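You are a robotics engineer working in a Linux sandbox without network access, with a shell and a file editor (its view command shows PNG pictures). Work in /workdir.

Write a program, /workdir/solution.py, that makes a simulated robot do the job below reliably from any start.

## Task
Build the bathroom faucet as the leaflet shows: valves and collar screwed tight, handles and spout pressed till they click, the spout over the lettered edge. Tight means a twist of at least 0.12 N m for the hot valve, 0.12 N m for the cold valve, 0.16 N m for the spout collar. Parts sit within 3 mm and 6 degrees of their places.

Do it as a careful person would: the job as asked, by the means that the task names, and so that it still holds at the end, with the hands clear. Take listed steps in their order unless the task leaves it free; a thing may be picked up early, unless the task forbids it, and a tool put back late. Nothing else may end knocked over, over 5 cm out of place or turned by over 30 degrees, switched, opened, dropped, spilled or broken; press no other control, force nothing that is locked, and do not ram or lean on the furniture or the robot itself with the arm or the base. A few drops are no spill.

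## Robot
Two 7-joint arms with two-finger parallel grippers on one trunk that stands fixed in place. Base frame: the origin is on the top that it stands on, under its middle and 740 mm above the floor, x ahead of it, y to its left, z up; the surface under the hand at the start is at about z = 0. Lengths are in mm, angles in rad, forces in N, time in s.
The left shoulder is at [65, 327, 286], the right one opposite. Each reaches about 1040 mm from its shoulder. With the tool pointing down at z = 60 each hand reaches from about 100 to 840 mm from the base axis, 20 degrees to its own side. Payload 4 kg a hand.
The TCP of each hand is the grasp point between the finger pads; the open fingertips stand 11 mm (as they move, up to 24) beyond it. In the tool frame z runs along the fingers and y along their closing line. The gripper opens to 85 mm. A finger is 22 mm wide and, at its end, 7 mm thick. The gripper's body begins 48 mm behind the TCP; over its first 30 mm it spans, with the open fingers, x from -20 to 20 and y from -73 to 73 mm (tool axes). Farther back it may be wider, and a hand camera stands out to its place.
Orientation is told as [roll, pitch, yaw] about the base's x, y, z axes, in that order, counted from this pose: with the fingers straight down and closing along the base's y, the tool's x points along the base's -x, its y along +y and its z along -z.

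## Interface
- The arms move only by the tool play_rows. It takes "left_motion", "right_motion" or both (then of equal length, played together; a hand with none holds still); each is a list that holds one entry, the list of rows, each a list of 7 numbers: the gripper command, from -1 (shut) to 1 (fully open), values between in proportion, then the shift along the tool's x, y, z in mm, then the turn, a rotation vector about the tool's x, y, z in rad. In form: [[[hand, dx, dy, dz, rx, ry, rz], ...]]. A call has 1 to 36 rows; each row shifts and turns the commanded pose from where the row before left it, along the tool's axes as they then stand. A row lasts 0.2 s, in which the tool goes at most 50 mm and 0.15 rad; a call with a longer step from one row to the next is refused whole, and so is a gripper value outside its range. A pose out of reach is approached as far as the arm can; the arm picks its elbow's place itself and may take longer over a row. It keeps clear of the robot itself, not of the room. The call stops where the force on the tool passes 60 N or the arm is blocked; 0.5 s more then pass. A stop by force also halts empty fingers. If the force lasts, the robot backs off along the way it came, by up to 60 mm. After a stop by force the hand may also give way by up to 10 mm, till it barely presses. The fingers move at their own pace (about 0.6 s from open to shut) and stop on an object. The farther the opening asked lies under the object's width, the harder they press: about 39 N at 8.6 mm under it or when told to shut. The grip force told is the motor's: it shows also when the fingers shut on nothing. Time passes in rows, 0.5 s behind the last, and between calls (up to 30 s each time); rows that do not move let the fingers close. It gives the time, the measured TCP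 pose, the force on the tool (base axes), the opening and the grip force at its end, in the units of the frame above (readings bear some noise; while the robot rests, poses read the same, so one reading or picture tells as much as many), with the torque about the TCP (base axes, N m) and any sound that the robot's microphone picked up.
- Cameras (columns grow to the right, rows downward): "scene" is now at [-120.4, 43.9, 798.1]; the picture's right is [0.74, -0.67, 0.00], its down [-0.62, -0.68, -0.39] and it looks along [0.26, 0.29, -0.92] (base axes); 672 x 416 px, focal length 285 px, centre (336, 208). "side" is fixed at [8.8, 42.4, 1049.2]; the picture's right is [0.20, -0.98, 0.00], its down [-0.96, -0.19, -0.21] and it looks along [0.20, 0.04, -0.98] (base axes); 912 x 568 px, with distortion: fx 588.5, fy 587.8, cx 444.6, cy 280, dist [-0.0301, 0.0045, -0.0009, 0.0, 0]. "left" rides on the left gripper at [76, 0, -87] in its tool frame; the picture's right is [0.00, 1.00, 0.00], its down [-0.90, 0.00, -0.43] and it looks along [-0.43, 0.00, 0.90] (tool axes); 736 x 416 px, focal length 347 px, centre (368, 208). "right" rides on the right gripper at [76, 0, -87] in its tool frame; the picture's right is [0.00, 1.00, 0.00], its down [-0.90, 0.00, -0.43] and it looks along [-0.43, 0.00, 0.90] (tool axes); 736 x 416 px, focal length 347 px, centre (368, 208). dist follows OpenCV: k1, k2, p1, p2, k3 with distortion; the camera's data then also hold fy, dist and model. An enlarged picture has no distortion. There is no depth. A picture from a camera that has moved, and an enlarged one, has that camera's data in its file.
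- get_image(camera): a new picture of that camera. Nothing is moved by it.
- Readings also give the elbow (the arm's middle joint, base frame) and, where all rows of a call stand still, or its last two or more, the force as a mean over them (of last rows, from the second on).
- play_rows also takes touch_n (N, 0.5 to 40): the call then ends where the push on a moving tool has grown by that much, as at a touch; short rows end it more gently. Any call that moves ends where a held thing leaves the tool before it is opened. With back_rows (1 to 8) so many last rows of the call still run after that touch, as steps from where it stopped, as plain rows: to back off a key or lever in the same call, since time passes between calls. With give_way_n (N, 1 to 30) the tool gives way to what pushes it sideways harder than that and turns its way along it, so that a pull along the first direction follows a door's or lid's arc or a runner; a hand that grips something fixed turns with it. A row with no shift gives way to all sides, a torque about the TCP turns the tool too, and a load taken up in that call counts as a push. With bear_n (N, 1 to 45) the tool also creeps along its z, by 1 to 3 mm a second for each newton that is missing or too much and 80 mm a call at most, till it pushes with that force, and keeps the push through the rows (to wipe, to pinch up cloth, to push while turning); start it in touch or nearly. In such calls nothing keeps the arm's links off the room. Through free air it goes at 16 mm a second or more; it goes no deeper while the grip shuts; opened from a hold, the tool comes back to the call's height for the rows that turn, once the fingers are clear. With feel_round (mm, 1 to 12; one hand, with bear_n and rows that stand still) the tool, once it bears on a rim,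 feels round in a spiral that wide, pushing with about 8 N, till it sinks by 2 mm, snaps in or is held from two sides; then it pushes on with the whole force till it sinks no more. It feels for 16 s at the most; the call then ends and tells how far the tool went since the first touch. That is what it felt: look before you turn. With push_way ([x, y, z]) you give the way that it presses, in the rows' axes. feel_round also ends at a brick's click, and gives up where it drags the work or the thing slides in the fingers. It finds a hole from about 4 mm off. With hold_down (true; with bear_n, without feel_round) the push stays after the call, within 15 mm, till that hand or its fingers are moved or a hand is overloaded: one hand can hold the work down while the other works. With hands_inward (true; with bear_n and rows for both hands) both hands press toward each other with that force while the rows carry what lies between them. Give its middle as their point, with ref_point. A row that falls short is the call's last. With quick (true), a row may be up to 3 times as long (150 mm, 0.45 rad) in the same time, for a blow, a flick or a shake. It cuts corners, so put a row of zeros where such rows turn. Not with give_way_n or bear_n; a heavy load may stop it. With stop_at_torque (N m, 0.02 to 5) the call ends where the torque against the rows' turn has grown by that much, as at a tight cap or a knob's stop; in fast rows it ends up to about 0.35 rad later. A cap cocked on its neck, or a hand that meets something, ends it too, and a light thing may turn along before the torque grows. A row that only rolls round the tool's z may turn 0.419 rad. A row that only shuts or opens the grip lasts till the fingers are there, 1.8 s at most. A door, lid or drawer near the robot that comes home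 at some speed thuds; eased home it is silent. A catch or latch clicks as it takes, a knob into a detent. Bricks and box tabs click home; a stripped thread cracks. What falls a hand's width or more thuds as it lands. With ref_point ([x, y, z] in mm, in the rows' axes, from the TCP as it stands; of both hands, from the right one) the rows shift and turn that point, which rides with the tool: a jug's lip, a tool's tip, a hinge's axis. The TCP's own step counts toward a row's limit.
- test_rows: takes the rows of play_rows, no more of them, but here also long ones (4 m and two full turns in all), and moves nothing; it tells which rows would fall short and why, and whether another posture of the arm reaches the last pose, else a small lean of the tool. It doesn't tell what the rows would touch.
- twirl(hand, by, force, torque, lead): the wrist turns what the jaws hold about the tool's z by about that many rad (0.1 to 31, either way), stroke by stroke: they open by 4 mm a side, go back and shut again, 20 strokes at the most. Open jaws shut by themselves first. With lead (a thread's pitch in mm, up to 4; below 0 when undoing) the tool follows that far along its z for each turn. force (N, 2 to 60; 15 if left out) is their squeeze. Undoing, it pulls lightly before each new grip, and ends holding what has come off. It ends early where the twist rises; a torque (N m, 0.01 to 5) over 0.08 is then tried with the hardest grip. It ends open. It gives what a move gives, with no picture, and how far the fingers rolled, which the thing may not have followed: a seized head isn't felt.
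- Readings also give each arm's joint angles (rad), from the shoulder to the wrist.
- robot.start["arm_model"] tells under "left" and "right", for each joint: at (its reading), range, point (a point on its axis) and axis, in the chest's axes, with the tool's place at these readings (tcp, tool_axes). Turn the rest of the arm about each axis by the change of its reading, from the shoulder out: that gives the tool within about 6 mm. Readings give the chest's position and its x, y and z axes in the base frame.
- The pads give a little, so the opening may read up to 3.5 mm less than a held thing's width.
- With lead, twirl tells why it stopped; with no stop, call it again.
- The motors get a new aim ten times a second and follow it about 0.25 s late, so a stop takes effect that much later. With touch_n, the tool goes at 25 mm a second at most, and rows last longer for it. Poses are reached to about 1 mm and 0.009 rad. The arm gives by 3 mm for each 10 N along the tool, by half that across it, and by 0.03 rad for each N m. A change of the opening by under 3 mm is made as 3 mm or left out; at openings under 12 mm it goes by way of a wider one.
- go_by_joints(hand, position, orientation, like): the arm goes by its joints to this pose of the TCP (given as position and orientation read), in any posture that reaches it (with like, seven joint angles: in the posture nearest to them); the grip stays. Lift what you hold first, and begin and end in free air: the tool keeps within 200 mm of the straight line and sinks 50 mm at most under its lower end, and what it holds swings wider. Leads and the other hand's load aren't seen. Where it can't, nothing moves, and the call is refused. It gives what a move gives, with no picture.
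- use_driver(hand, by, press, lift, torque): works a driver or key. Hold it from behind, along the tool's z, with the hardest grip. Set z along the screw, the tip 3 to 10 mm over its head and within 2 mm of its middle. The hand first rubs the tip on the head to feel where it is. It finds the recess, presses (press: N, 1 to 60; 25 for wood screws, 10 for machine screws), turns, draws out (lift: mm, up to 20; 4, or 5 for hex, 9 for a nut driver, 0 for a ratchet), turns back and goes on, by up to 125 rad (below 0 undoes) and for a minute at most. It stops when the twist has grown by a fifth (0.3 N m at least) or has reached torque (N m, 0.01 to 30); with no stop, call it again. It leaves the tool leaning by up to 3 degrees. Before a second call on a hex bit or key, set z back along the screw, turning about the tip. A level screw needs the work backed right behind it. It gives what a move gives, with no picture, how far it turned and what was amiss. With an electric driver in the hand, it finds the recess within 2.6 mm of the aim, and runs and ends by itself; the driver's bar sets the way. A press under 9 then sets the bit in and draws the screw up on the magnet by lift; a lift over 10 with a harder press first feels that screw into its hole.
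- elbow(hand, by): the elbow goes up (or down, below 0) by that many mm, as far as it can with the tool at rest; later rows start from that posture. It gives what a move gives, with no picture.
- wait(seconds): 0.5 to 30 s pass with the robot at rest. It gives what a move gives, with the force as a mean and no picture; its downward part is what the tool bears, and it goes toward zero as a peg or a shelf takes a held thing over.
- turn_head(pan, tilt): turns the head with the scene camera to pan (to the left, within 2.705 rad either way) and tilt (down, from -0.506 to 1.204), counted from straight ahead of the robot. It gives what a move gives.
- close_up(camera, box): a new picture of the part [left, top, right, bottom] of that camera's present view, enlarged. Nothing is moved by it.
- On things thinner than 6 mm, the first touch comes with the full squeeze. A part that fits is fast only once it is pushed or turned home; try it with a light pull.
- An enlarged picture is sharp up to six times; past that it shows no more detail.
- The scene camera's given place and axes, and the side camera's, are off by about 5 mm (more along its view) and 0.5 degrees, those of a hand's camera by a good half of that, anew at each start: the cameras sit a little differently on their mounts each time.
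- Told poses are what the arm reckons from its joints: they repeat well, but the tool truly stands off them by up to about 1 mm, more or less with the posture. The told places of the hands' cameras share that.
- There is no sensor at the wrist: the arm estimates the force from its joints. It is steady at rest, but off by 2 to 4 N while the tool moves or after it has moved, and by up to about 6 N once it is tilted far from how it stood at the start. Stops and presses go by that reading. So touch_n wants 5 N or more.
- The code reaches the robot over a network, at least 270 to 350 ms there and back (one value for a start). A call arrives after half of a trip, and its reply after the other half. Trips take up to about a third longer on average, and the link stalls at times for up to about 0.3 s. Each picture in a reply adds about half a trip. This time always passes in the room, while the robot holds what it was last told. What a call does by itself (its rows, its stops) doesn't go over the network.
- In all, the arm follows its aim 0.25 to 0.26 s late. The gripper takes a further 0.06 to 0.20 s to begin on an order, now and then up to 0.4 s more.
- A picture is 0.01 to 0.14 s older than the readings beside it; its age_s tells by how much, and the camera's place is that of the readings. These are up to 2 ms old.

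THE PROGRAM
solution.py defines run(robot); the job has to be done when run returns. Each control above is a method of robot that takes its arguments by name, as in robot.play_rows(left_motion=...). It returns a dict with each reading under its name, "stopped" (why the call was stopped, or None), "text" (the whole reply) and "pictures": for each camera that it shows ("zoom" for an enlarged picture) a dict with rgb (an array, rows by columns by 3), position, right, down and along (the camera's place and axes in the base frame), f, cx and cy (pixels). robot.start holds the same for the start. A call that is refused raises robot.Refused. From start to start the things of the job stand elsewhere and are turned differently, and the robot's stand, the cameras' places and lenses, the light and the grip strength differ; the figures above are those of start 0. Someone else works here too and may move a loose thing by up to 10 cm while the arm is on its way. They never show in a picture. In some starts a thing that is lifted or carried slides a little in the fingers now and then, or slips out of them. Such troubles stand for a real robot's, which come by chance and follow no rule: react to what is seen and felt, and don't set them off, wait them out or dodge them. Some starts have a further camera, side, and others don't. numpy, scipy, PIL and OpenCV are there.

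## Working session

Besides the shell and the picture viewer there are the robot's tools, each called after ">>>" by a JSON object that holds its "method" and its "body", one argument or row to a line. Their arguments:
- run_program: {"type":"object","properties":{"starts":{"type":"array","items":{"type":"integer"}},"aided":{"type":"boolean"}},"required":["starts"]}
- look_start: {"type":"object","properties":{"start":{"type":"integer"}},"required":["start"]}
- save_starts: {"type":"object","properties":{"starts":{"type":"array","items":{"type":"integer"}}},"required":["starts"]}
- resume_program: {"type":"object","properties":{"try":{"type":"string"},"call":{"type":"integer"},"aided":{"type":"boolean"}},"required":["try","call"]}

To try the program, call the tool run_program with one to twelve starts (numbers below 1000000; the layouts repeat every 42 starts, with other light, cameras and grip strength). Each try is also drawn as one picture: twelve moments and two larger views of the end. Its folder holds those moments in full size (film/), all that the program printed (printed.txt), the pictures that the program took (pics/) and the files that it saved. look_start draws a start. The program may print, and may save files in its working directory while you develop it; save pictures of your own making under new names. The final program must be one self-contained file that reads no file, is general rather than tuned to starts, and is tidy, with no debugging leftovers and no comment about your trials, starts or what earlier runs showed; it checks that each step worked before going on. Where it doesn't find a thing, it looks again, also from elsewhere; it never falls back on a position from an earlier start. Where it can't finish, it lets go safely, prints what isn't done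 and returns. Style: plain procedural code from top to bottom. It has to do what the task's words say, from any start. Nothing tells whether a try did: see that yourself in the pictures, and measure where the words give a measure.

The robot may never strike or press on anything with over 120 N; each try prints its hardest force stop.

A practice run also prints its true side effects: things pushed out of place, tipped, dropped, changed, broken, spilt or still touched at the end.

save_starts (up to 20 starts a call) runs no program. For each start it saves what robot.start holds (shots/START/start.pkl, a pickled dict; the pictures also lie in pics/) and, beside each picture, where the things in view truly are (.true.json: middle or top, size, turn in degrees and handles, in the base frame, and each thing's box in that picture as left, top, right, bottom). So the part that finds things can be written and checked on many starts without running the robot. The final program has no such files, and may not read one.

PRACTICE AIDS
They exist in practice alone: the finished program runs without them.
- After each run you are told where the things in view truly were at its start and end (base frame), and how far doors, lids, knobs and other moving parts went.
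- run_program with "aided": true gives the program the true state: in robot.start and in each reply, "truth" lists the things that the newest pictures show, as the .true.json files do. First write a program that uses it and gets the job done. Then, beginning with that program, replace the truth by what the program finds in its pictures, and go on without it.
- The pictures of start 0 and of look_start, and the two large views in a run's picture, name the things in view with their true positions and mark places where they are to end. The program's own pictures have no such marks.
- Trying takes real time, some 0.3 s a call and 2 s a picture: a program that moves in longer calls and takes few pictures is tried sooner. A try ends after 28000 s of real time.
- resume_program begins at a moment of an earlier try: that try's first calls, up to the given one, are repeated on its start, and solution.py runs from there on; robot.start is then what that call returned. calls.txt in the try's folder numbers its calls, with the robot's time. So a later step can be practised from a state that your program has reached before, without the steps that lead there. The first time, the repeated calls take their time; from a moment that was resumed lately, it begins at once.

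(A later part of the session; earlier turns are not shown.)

View /workdir/view/a.png

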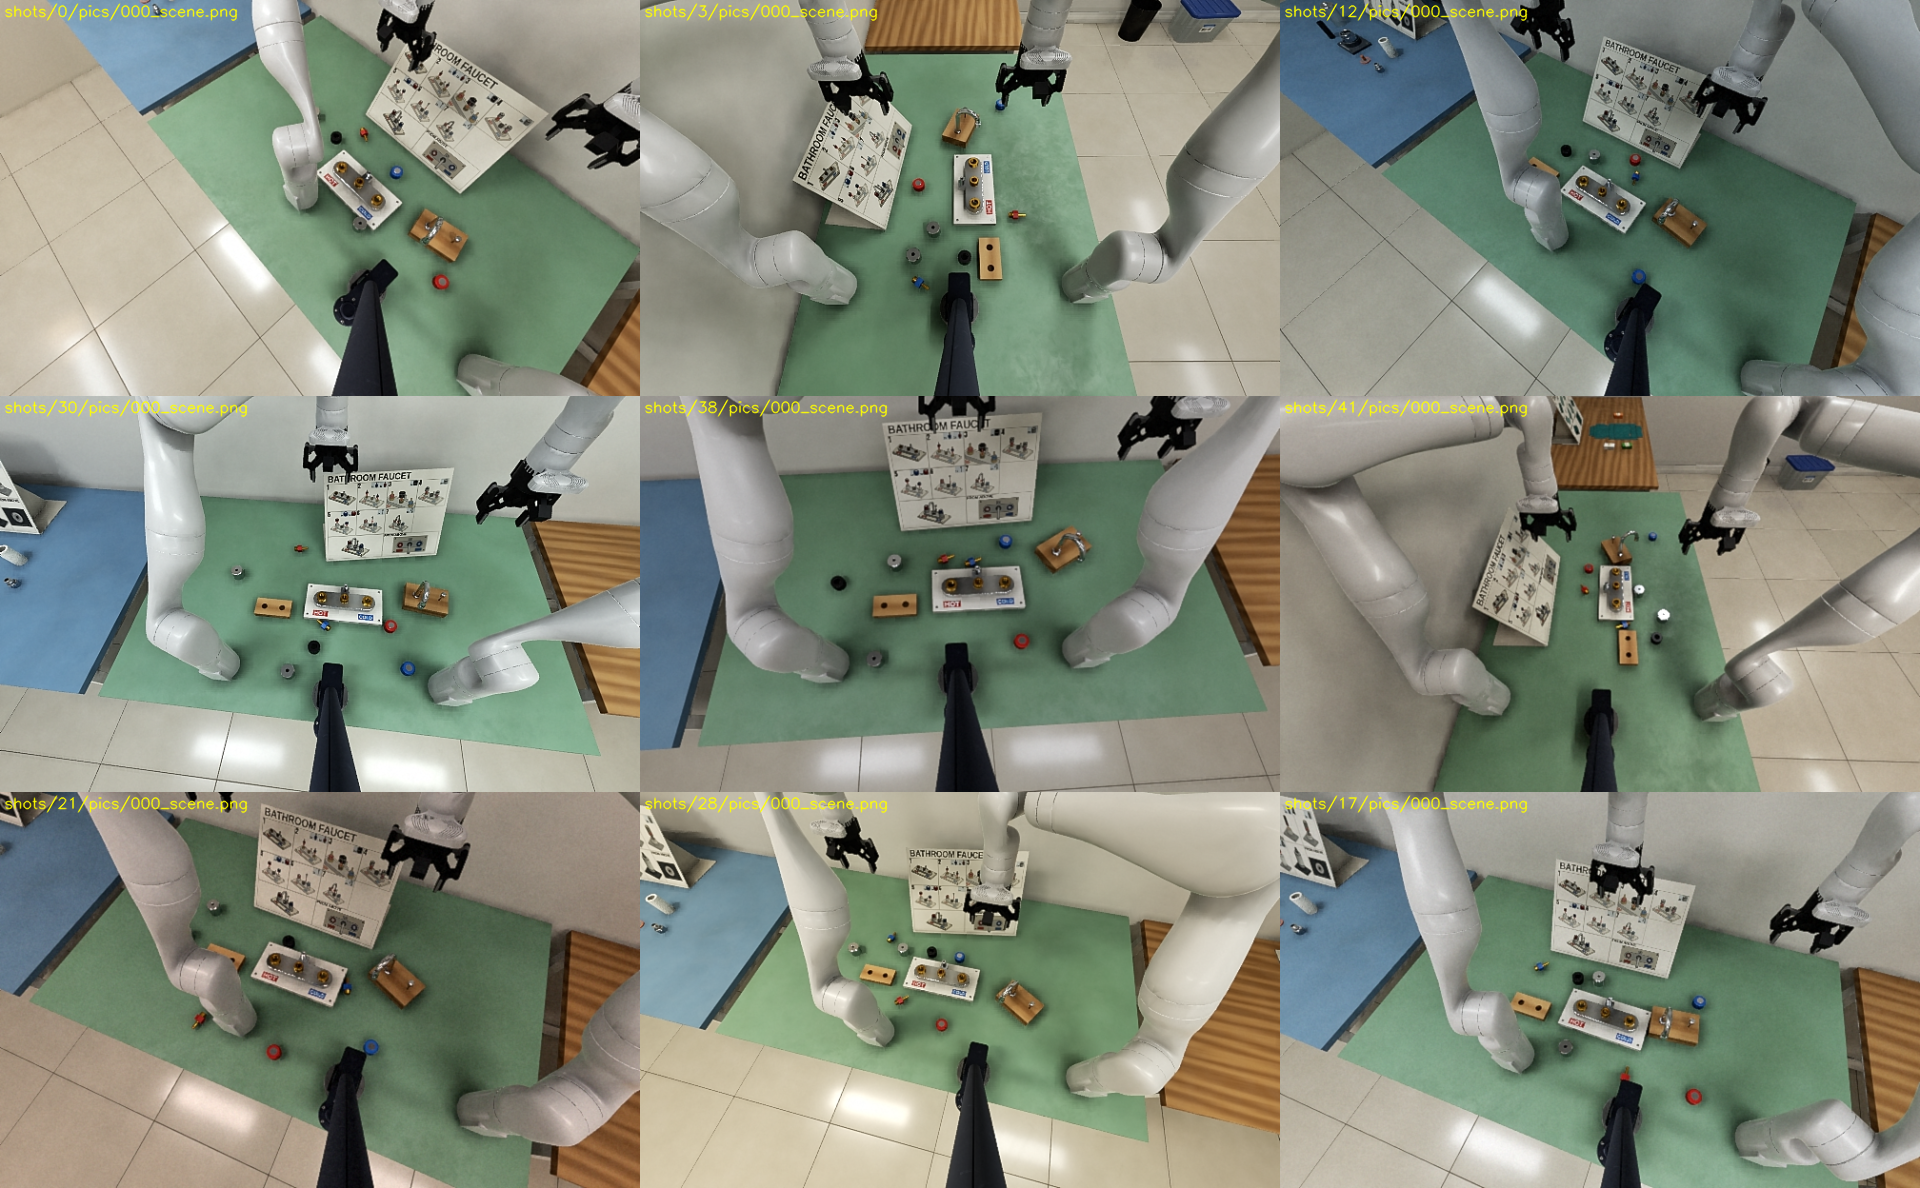

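```bash
cd /workdir && ls -la . src dev runs | head -120
```

```text
.:
total 96
drwxr-xr-x 10 agent agent  4096 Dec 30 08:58 .
drwxr-xr-x 22 root  root   4096 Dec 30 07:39 ..
drwxr-xr-x  2 agent agent  4096 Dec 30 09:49 __pycache__
drwxr-xr-x  2 agent agent  4096 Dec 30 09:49 dev
drwxr-xr-x  2 agent agent  4096 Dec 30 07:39 pics
drwxr-xr-x 16 agent agent  4096 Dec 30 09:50 runs
drwxr-xr-x 46 agent agent  4096 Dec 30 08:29 shots
-rw-r--r--  1 agent agent 46931 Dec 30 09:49 solution.py
drwxr-xr-x  2 agent agent  4096 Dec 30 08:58 src
drwxr-xr-x  3 agent agent  4096 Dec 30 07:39 start0
drwxr-xr-x  2 agent agent  4096 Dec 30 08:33 view

dev:
total 66572
drwxr-xr-x  2 agent agent     4096 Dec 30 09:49 .
drwxr-xr-x 10 agent agent     4096 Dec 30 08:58 ..
-rwxr-xr-x  1 agent agent      124 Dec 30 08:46 build.sh
-rw-r--r--  1 agent agent     2590 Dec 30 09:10 dbg.py
-rw-r--r--  1 agent agent     4486 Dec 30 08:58 exp_a.py
-rw-r--r--  1 agent agent     5324 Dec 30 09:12 exp_b.py
-rw-r--r--  1 agent agent     1813 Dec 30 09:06 exp_c.py
-rw-r--r--  1 agent agent     3380 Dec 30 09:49 exp_d.py
-rw-r--r--  1 agent agent     3269 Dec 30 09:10 exp_lib.py
-rw-r--r--  1 agent agent     2946 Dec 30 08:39 g1.py
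-rw-r--r--  1 agent agent      611 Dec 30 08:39 g2.py
-rw-r--r--  1 agent agent      496 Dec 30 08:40 g3.pkl
-rw-r--r--  1 agent agent     2304 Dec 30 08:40 g3.py
-rw-r--r--  1 agent agent     6602 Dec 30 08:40 g4.pkl
-rw-r--r--  1 agent agent     2917 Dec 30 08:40 g4.py
-rw-r--r--  1 agent agent     1964 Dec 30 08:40 g5.py
-rw-r--r--  1 agent agent     1041 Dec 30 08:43 g6.py
-rw-r--r--  1 agent agent     1137 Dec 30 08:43 g7.py
-rw-r--r--  1 agent agent     3062 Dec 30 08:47 g8.py
-rw-r--r--  1 agent agent 47793298 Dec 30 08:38 geo1.pkl
-rw-r--r--  1 agent agent 20250127 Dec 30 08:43 geo2.pkl
-rw-r--r--  1 agent agent     2523 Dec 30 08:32 lib0.py
-rw-r--r--  1 agent agent      758 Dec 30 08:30 mont.py
-rw-r--r--  1 agent agent      624 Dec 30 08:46 offline.py
-rw-r--r--  1 agent agent      948 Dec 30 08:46 t1.py
-rw-r--r--  1 agent agent     1114 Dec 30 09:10 t2.py
-rw-r--r--  1 agent agent      612 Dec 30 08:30 truth.py
-rw-r--r--  1 agent agent      534 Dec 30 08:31 truth2.py
-rw-r--r--  1 agent agent     3491 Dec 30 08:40 vis0.py

runs:
total 64
drwxr-xr-x 16 agent agent 4096 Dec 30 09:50 .
drwxr-xr-x 10 agent agent 4096 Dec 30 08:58 ..
drwxr-xr-x  4 agent agent 4096 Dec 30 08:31 004_start1
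drwxr-xr-x  4 agent agent 4096 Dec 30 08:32 005_start1
drwxr-xr-x  4 agent agent 4096 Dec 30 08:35 006_start1
drwxr-xr-x  4 agent agent 4096 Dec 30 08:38 007_start1
drwxr-xr-x  4 agent agent 4096 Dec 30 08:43 008_start1
drwxr-xr-x  4 agent agent 4096 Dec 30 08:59 009_start1
drwxr-xr-x  4 agent agent 4096 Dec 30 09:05 010_start1
drwxr-xr-x  4 agent agent 4096 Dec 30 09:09 011_start1
drwxr-xr-x  4 agent agent 4096 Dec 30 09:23 012_start8
drwxr-xr-x  4 agent agent 4096 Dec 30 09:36 013_start8
drwxr-xr-x  4 agent agent 4096 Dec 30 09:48 014_start8
drwxr-xr-x  4 agent agent 4096 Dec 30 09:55 015_start25
drwxr-xr-x  4 agent agent 4096 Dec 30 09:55 015_start28
drwxr-xr-x  4 agent agent 4096 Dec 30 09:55 015_start8

src:
total 60
drwxr-xr-x  2 agent agent  4096 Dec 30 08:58 .
drwxr-xr-x 10 agent agent  4096 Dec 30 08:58 ..
-rw-r--r--  1 agent agent  4635 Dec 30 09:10 00_head.py
-rw-r--r--  1 agent agent  3006 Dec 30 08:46 10_geom.py
-rw-r--r--  1 agent agent 11156 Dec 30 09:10 20_arm.py
-rw-r--r--  1 agent agent  4108 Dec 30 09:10 30_motion.py
-rw-r--r--  1 agent agent  8385 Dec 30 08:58 40_sight.py
-rw-r--r--  1 agent agent  6402 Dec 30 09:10 50_plan.py
```

```bash
cd /workdir && cat src/00_head.py src/10_geom.py src/20_arm.py
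```

```text
"""Build the bathroom faucet: valves, collar, covers, handles, plug rod, spout.

Lengths are in mm and angles in rad.  A pose is a 4 x 4 matrix in the base frame.  A part's frame
has its origin in the middle of its lower end and z along its axis.  The plate's frame lies on the
table under the middle port, with x away from the lettered edge and y toward HOT.
"""
import math
import re
from types import SimpleNamespace

import cv2
import numpy as np
from scipy.spatial.transform import Rotation

HANDS = ("left", "right")
X, Y, Z = np.eye(3)
TOOL_DOWN = np.diag([-1.0, 1.0, -1.0])
FULL_WIDTH = 85.2

# Solids of each kind of thing: (x, y, z from, z to, half length, half width, corner radius).
SOLIDS = {
    "valve": [(0, 0, 0, 12, 9.2, 9.2, 9.2), (0, 0, 12, 28, 12, 12, 12), (0, 0, 28, 52, 4, 4, 4)],
    "collar": [(0, 0, 0, 26.5, 19, 19, 19)],
    "cover": [(0, 0, 0, 37.3, 20, 20, 20)],
    "handle": [(0, 0, 0, 26, 19, 19, 19)],
    "rod": [(0, 0, 0, 55, 2.5, 2.5, 2.5), (0, 0, 55, 73, 7.5, 7.5, 7.5)],
    "spout": [(0, 0, 0, 29, 7.5, 7.5, 7.5), (0, 0, 29, 34, 12, 12, 12), (0, 0, 34, 112, 8, 8, 8),
              (6, 0, 112, 136, 13, 8, 8), (35, 0, 128, 148, 26, 8, 8), (64, 0, 112, 136, 13, 8, 8),
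              (70, 0, 80, 112, 10, 10, 10)],
    "plate": [(0, 0, 0, 18, 65, 130, 0), (0, 0, 18, 38, 28, 103, 28), (38, 0, 18, 38, 15, 15, 0),
              (0, 75, 38, 52, 16, 16, 16), (0, -75, 38, 52, 16, 16, 16),
              (0, 0, 38, 60, 13.3, 13.3, 13.3), (38, 0, 38, 68, 6.5, 6.5, 6.5)],
    "valve block": [(0, 0, 0, 20, 30, 60, 0)],
    "spout block": [(0, 0, 0, 34, 45, 70, 0)],
    "leaflet": [(45, 0, 0, 300, 48, 213, 0)],
    "wall": [(500, 0, -700, 2000, 500, 3000, 0)],
}
# Edges that show in pictures: rims (x, y, z, radius) and round walls (x, y, z from, z to, radius).
RIMS = {
    "valve": [(0, 0, 0, 8.5), (0, 0, 52, 3.6), (0, 0, 28, 4)],
    "collar": [(0, 0, 26.5, 10), (0, 0, 26.5, 18.1), (0, 0, 25, 8.5), (0, 0, 25.5, 19), (0, 0, 0.5, 19)],
    "cover": [(0, 0, 37.3, 5), (0, 0, 37.3, 18.5), (0, 0, 35.7, 20), (0, 0, 0.5, 20)],
    "handle": [(0, 0, 26, 10), (0, 0, 25.8, 16), (0, 0, 22.8, 19), (0, 0, 0.5, 19)],
    "rod": [(0, 0, 73, 5.45), (0, 0, 70.8, 7.45), (0, 0, 56.7, 7.45)],
    "spout": [(0, 0, 35.8, 12), (70, 0, 105.7, 9.5), (70, 0, 89, 9.5)],
    "plate": [(0, y, z, r) for y in (75, -75) for z, r in ((52, 10.45), (52, 15), (51, 9.45), (51, 16))]
    + [(0, 0, 60, 8.95), (0, 0, 60, 12.3), (0, 0, 59, 7.95), (0, 0, 59, 13.3), (38, 0, 68.1, 4.43), (38, 0, 68.1, 6.57)]
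    + [(x, y, 19.7, 3.6) for x in (53, -53) for y in (118, -118)],
}
WALLS = {
    "valve": [(0, 0, 1, 12, 9.2), (0, 0, 13, 27, 12.3), (0, 0, 29, 51, 4)],
    "collar": [(0, 0, 1, 25, 19)],
    "cover": [(0, 0, 1, 35, 20)],
    "handle": [(0, 0, 1, 22, 19)],
    "rod": [(0, 0, 1, 56, 2.55), (0, 0, 57, 70.5, 7.45)],
    "spout": [(0, 0, 40, 103.7, 7.9), (70, 0, 89, 105, 9.5)],
}
LEAFLET_LEAN = 0.468
MAST = [(0, 0, 0, 45, 50, 50, 50), (0, 0, 45, 125, 40, 35, 20), (-15, 0, 92, 125, 85, 28, 10),
        (-5, 0, 125, 720, 30, 25, 20), (-60, 0, 680, 900, 150, 150, 140)]

# Where a part is gripped: height on its axis, width there, lowest height for a fingertip, how far the
# tool may be off its axis when it is fitted, and whether it can be stood on the table.
GRIPS = {kind: SimpleNamespace(height=h, width=w, lowest=low, slant=slant, stands=stands, endwise=False)
         for kind, h, w, low, slant, stands in [
             ("valve", 20, 26.5, 7, 1.25, False), ("collar", 16, 38, 6, 0.1, True), ("cover", 24, 40, 14, 0.1, True),
             ("handle", 16, 38, 6, 0.1, True), ("rod", 66, 15, 56, 1.0, False), ("spout", 108, 16, 98, 1.0, False)]}
# Spare grips that only serve to move a lying valve out of a tight place: height, width, along the axis or not.
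SPARE_GRIPS = [SimpleNamespace(height=41, width=8, lowest=-99, endwise=False),
               SimpleNamespace(height=26, width=52, lowest=-99, endwise=True)]
# The robot keeps these balls of the hand off its own mast and feet, whatever the opening.
GUARD = np.array([(0, 48, 4, 9), (0, -48, 4, 9), (0, 60, -40, 21), (0, -60, -40, 21), (0, 45, -70, 30),
                  (0, -45, -70, 30), (80, 0, -99, 23), (0, 0, -120, 56), (0, 0, -190, 56)], float)
TURNS = np.arange(24) * math.pi / 12
LEANS = (0, 0.79, -0.79, 0.26, -0.26, 0.52, -0.52, 0.66, -0.66, 0.92, -0.92)
HOVER, DROP, JAW_ROOM = 60.0, 45.0, 11.0
PARKED = np.array([0, -0.35, 0, 0.9, 0, 1.3, 1.57])

MOUNT = np.array([[0, -0.90283, -0.43001, 76.3], [1, 0, 0, 0], [0, -0.43001, 0.90283, -86.8], [0, 0, 0, 1]])

S = SimpleNamespace()


class Trouble(Exception):
    """A step did not work out."""


# ---------------------------------------------------------------- geometry

def unit(v):
    v = np.asarray(v, float)
    return v / np.maximum(np.linalg.norm(v, axis=-1, keepdims=True), 1e-9)


def rot(vector):
    return cv2.Rodrigues(np.asarray(vector, float))[0]


def rotvec(matrix):
    return Rotation.from_matrix(matrix).as_rotvec()


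def frame(at=(0, 0, 0), axes=None):
    pose = np.eye(4)
    pose[:3, 3] = at
    if axes is not None:
        pose[:3, :3] = axes
    return pose


def flat(x, y, yaw=0.0, z=0.0):
    return frame((x, y, z), rot(Z * yaw))


def inverse(pose):
    return frame(-pose[:3, :3].T @ pose[:3, 3], pose[:3, :3].T)


def apply(pose, points):
    return np.asarray(points, float) @ pose[:3, :3].T + pose[:3, 3]


def moved(pose, shift):
    return frame(shift) @ pose


def turned(pose, vector, about):
    """The pose turned by a rotation vector about a point, both in the base frame."""
    return frame(about) @ frame(axes=rot(vector)) @ frame(-np.asarray(about, float)) @ pose


def heading(vector):
    return math.atan2(vector[1], vector[0])


def wrap(angle):
    return (angle + math.pi) % (2 * math.pi) - math.pi


def angle_between(a, b):
    return math.acos(float(np.clip(unit(a) @ unit(b), -1, 1)))


def turn_onto(a, b):
    """The shortest rotation vector that takes direction a to direction b."""
    return unit(np.cross(a, b)) * angle_between(a, b)


def gap(a, b):
    """Distance and angle between two poses."""
    return np.linalg.norm(a[:3, 3] - b[:3, 3]), np.linalg.norm(rotvec(a[:3, :3].T @ b[:3, :3]))


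def placed(pose, solids):
    return [(pose @ frame((x, y, (z0 + z1) / 2)), (hx, hy, (z1 - z0) / 2, r))
            for x, y, z0, z1, hx, hy, r in solids]


def rod_between(a, b, radius):
    axes = rot(turn_onto(Z, b - a + [1e-6, 0, 0]))
    return frame((a + b) / 2, axes), (radius, radius, np.linalg.norm(b - a) / 2, radius)


def distance(solids, points):
    """Signed distance from each point to the nearest solid."""
    flat_points = np.asarray(points, float).reshape(-1, 3)
    best = np.full(len(flat_points), 100.0)
    for pose, (hx, hy, hz, r) in solids:
        offset = flat_points - pose[:3, 3]
        near = np.flatnonzero((np.abs(offset) < np.abs(pose[:3, :3]) @ (hx, hy, hz) + 100).all(1))
        q = np.abs(offset[near] @ pose[:3, :3]) - (hx - r, hy - r, hz)
        side = np.hypot(*np.maximum(q[:, :2], 0).T) + np.minimum(q[:, :2].max(1), 0) - r
        d = np.hypot(np.maximum(side, 0), np.maximum(q[:, 2], 0)) + np.minimum(np.maximum(side, q[:, 2]), 0)
        best[near] = np.minimum(best[near], d)
    return best.reshape(np.shape(points)[:-1])


def kind_of(name):
    return name if name in SOLIDS else name.split()[-1]


def solids_of(name, pose):
    if name == "leaflet":
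        pose = pose @ frame(axes=rot(Y * LEAFLET_LEAN))
    return placed(pose, SOLIDS[kind_of(name)])


def things_about(skip=()):
    return [s for name, pose in S.things.items() if name not in skip for s in solids_of(name, pose)]


# ---------------------------------------------------------------- the arms: kinematics and clearance

def arm_model(hand):
    """Joint axes and tool of one arm with all joints at zero, in the base frame."""
    told = S.robot.start["arm_model"][hand]
    pose = frame(S.robot.start["chest position"], np.array(S.robot.start["chest axes"]).T)
    points, axes = [], []
    for at, point, axis in zip(told["at"], told["point"], told["axis"]):
        points.append(apply(pose, point))
        axes.append(pose[:3, :3] @ unit(axis))
        pose = pose @ turned(np.eye(4), -at * unit(axis), point)
    points, axes = np.array(points), np.array(axes)
    tool = pose @ frame(told["tcp"], np.array(told["tool_axes"]).T)
    tool[:3, :3] = Rotation.from_matrix(tool[:3, :3]).as_matrix()
    limits = np.array(told["range"]) + np.outer([0.12, 0.1, 0.12, 0.04, 0.12, 0.06, 0.1], [1, -1])
    limits[3, 0] = 0.25
    return SimpleNamespace(points=points, axes=axes, tool=tool, limits=limits, signs=np.sign(axes.sum(1)),
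                           shoulder=np.r_[points[0, :2], points[1, 2]], upper=points[3, 2] - points[1, 2],
                           fore=points[5, 2] - points[3, 2], wrist=tool[2, 3] - points[5, 2])


def forward(hand, q):
    """Tool poses, joint places and joint axes for rows of joint angles."""
    arm = S.arms[hand]
    q = np.atleast_2d(q)
    pose = np.tile(np.eye(4), (len(q), 1, 1))
    points, axes = [], []
    for point, axis, angle in zip(arm.points, arm.axes, q.T):
        points.append(pose[:, :3, :3] @ point + pose[:, :3, 3])
        axes.append(pose[:, :3, :3] @ axis)
        step = np.tile(np.eye(4), (len(q), 1, 1))
        step[:, :3, :3] = Rotation.from_rotvec(np.outer(angle, axis)).as_matrix()
        step[:, :3, 3] = point - step[:, :3, :3] @ point
        pose = pose @ step
    return pose @ arm.tool, np.stack(points, 1), np.stack(axes, 1)


def polish(hand, q, poses, rounds=3):
    """Newton steps that bring rows of joint angles to their poses; also tells which got there."""
    for last in [False] * rounds + [True]:
        tool, points, axes = forward(hand, q)
        miss = np.c_[(poses[:, :3, 3] - tool[:, :3, 3]) / 300,
                     rotvec(poses[:, :3, :3] @ tool[:, :3, :3].transpose(0, 2, 1))]
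        if last:
            limits = S.arms[hand].limits
            return q, (np.abs(miss).max(1) < 0.004) & ((q > limits[:, 0]) & (q < limits[:, 1])).all(1)
        jac = np.concatenate([np.cross(axes, tool[:, None, :3, 3] - points) / 300, axes], 2)
        pull = np.linalg.solve(jac.transpose(0, 2, 1) @ jac + 1e-4 * np.eye(6), miss[..., None])
        q = q + np.clip((jac @ pull)[..., 0], -0.4, 0.4)


def zyz(matrices, sign):
    b = sign * np.arccos(np.clip(matrices[:, 2, 2], -1, 1))
    a = np.arctan2(sign * matrices[:, 1, 2], sign * matrices[:, 0, 2])
    c = np.arctan2(sign * matrices[:, 2, 1], -sign * matrices[:, 2, 0])
    return np.c_[a, b, c]


def in_reach(hand, poses):
    """A quick test by the distance from shoulder to wrist."""
    arm = S.arms[hand]
    span = np.linalg.norm(poses[..., :3, 3] - arm.wrist * poses[..., :3, 2] - arm.shoulder, axis=-1)
    most, least = np.sqrt(arm.upper ** 2 + arm.fore ** 2 + 2 * arm.upper * arm.fore * np.cos(arm.limits[3]))
    return (span > least) & (span < most)


def postures(hand, pose):
    """Joint angles that put the tool at the pose, with the elbow up or swung a little aside."""
    arm = S.arms[hand]
    if not in_reach(hand, pose):
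        return np.zeros((0, 7))
    reach = pose[:3, 3] - arm.wrist * pose[:3, 2] - arm.shoulder
    span, along = np.linalg.norm(reach), unit(reach)
    lift = math.acos((arm.upper ** 2 + span ** 2 - arm.fore ** 2) / (2 * arm.upper * span))
    up = unit(Z - along * along[2])
    swing = np.array([0.01, -0.3, 0.3, -0.6, 0.6, -0.9, 0.9])[:, None]
    upper = math.cos(lift) * along + math.sin(lift) * (np.cos(swing) * up + np.sin(swing) * np.cross(along, up))
    fore = unit(reach - arm.upper * upper)
    hinge = unit(np.cross(upper, fore))
    upper_axes = np.stack([np.cross(hinge, upper), hinge, upper], 2)
    fore_axes = np.stack([np.cross(hinge, fore), hinge, fore], 2)
    bend = np.arccos((upper * fore).sum(1))
    wrist = fore_axes.transpose(0, 2, 1) @ pose[:3, :3] @ arm.tool[:3, :3].T
    q = np.vstack([np.c_[zyz(upper_axes, s), bend, zyz(wrist, w)] for s in (1, -1) for w in (1, -1)])
    q, ok = polish(hand, q * arm.signs, np.tile(pose, (len(q), 1, 1)))
    return q[ok]


def fingertip(width):
    """How far the fingertips stand beyond the TCP at this opening."""
    return math.sqrt(57 ** 2 - (width / 2 - 5.2) ** 2) - 32.4


def hand_balls(width):
    """Balls (x, y, z, radius) in the tool frame that cover the hand, a safety margin included."""
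    a, tip = width / 2, fingertip(width)
    finger = [(x, a + 3.7, tip - back, 4.4) for x in (-7.3, 0, 7.3) for back in (3.7, 10, 17, 25, 33)]
    finger += [(x, a + y, tip - 0.3, 0.5) for x in (-10.7, 10.7) for y in (0.5, 7)]
    for x in (-10, 10):
        finger += [(x, a + 18, tip - 49, 14), (x, a + 4, tip - 50, 11), (0.6 * x, a / 2 + 39, -55, 14),
                   (0.6 * x, 60, tip - 98, 15), (x, a / 2 + 14, -52, 12)]
    body = [(0, y, -68, 24) for y in (-24, 0, 24)]
    body += [(0, 0, z, 46) for z in (-105, -135, -165, -195, -230)] + [(0, 0, -270, 58), (0, 0, -310, 62)]
    body += [(-42, 0, -100, 29), (80, 0, -99, 25), (50, 0, -115, 16)] + [(58, y, -152, 24) for y in (-28, 0, 28)]
    return np.array(finger + [(x, -y, z, r) for x, y, z, r in finger] + body)


def load_balls(name, in_tool):
    """Balls in the tool frame that cover a held part."""
    balls = []
    for x, y, z0, z1, hx, hy, _ in SOLIDS[kind_of(name)]:
        for z in np.linspace(z0 + min(hy, z1 - z0) / 2, z1 - min(hy, z1 - z0) / 2, int((z1 - z0) / max(hy, 6)) + 1):
            balls += [(*apply(in_tool, (x + dx, y, z)), 1.1 * hy) for dx in {hy - hx, 0, hx - hy}]
    return np.array(balls)


def robot_about(hand, posture=None):
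    """The mast, this arm's foot and the whole other arm, as it stands or in the given posture."""
    other = HANDS[hand == "left"]
    tool, points, _ = forward(other, joints(other) if posture is None else posture)
    chain = [S.arms[other].shoulder, points[0, 3], points[0, 5], apply(tool[0], (0, 0, -160))]
    solids = placed(np.eye(4), MAST) + [rod_between(a, b, 52) for a, b in zip(chain, chain[1:])]
    solids += placed(tool[0], [(15, 0, -170, 25, 82, 75, 40)])
    for arm in S.arms.values():
        x, y, z = arm.shoulder
        solids += placed(np.eye(4), [(x, y, 0, z, 47, 47, 47), (x, y, z - 70, z + 50, 62, 62, 62)])
    return solids


def tool_clearance(poses, balls, solids):
    """The least gap between the balls and the solids or the table, for each tool pose."""
    at, guard = (poses[:, None, :3, 3] + b[:, :3] @ poses[:, :3, :3].transpose(0, 2, 1) for b in (balls, GUARD))
    return np.minimum((np.minimum(distance(solids, at), at[..., 2]) - balls[:, 3]).min(1),
                      (distance(S.posts, guard) - GUARD[:, 3]).min(1))


def arm_clearance(hand, q, balls, solids):
    """The same for whole postures: the hand, the links, and the hand against its own upper arm."""
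    tool, points, _ = forward(hand, q)
    shoulder, elbow, wrist = S.arms[hand].shoulder, points[:, 3], points[:, 5]
    links = [shoulder + t * (elbow - shoulder) for t in np.linspace(0.42, 1, 5)]
    links += [elbow + t * (wrist - elbow) for t in np.linspace(0.2, 0.85, 4)]
    links = np.stack(links, 1)
    free = (np.minimum(distance(solids, links), links[..., 2]) - 66).min(1)
    at = tool[:, None, :3, 3] + balls[:, :3] @ tool[:, :3, :3].transpose(0, 2, 1) - shoulder
    upper = unit(elbow - shoulder)[:, None]
    t = np.clip((at * upper).sum(2, keepdims=True), 0, S.arms[hand].upper)
    own = (np.linalg.norm(at - t * upper, axis=2) - balls[:, 3] - 52).min(1)
    return np.minimum(np.minimum(free, own), tool_clearance(tool, balls, solids))


def between(a, b, step=25.0, turn=0.2):
    """Poses along the straight way from a to b, without a."""
    far, angle = gap(a, b)
    n = max(1, math.ceil(far / step), math.ceil(angle / turn))
    vector = rotvec(a[:3, :3].T @ b[:3, :3])
    return [frame(a[:3, 3] + t * (b[:3, 3] - a[:3, 3]), a[:3, :3] @ rot(t * vector)) for t in np.arange(1, n + 1) / n]


def best_posture(hand, poses, balls, solids, roll=0.0):
    """The best posture at the first pose from which the tool can follow the others, with its cost.

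    The last joint has to leave room for a roll of the tool by this much, either way."""
    q = start = postures(hand, poses[0])
    if not len(q):
        return None
    arm = S.arms[hand]
    free, slack = arm_clearance(hand, q, balls, solids), np.full(len(q), 0.4)
    for pose in [p for a, b in zip(poses, poses[1:]) for p in between(a, b)]:
        q, ok = polish(hand, q, np.tile(pose, (len(q), 1, 1)), 2)
        free = np.where(ok, np.minimum(free, arm_clearance(hand, q, balls, solids)), -1)
        slack = np.minimum(slack, np.minimum(q - arm.limits[:, 0], arm.limits[:, 1] - q).min(1))
    free[np.abs(q[:, 6]) + roll > arm.limits[6, 1]] = -1
    if free.max() < 0:
        return None
    height = forward(hand, start)[1][:, 3, 2]
    cost = (0.15 * np.abs(start - joints(hand)).max(1) + 0.1 * np.abs(start[:, [2, 4]]).sum(1) + 2 * (0.4 - slack)
            + (height.max() - height) / 300 + (start[:, 5] < 0) + 1 / (1 + np.maximum(free, 0)) + 100 * (free < 0))
    return start[cost.argmin()], cost.min()


def joint_line(a, b, step=0.03):
    return np.linspace(a, b, max(2, math.ceil(np.abs(b - a).max() / step) + 1))


def route(hand, goal, balls, solids):
    """Postures that lead clear of everything from the present one to the goal."""
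    start = joints(hand)
    ends = arm_clearance(hand, np.array([start, goal]), balls, solids)

    def clear(path):
        q = np.vstack([joint_line(a, b) for a, b in zip(path, path[1:])])
        tcp = forward(hand, q)[0][:, :3, 3]
        need = np.minimum(ends[0] - 1 + 0.15 * np.linalg.norm(tcp - tcp[0], axis=1),
                          ends[1] - 1 + 0.15 * np.linalg.norm(tcp - tcp[-1], axis=1))
        return (arm_clearance(hand, q, balls, solids) > np.minimum(need, 14)).all()

    def raised(q, rise):
        pose = forward(hand, q)[0][0]
        for at in between(pose, moved(pose, Z * rise)):
            (q,), ok = polish(hand, q[None], at[None], 2)
        return [q] if ok[0] else []

    middle = (start + goal) / 2
    ways = [[]]
    for rise in (40, 90, 160, 240):
        ways += [raised(middle, rise), raised(start, rise), raised(goal, rise), raised(start, rise) + raised(goal, rise)]
    for way in ways:
        if clear([start, *way, goal]):
            return [*way, goal]
    limits = S.arms[hand].limits
    for attempt in range(250):
        via = middle * [1, 0.3, 0.7, 0, 0.7, 0, 1] + [0, 0, 0, 1.2, 0, 1.2, 0] + S.random.normal(0, 0.5, 7)
        way = [np.clip(via, limits[:, 0], limits[:, 1])]
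        if attempt % 2:
            way = raised(start, 90) + way + raised(goal, 90)
        if clear([start, *way, goal]):
            return [*way, goal]
    raise Trouble(f"no free way for the {hand} arm")
```

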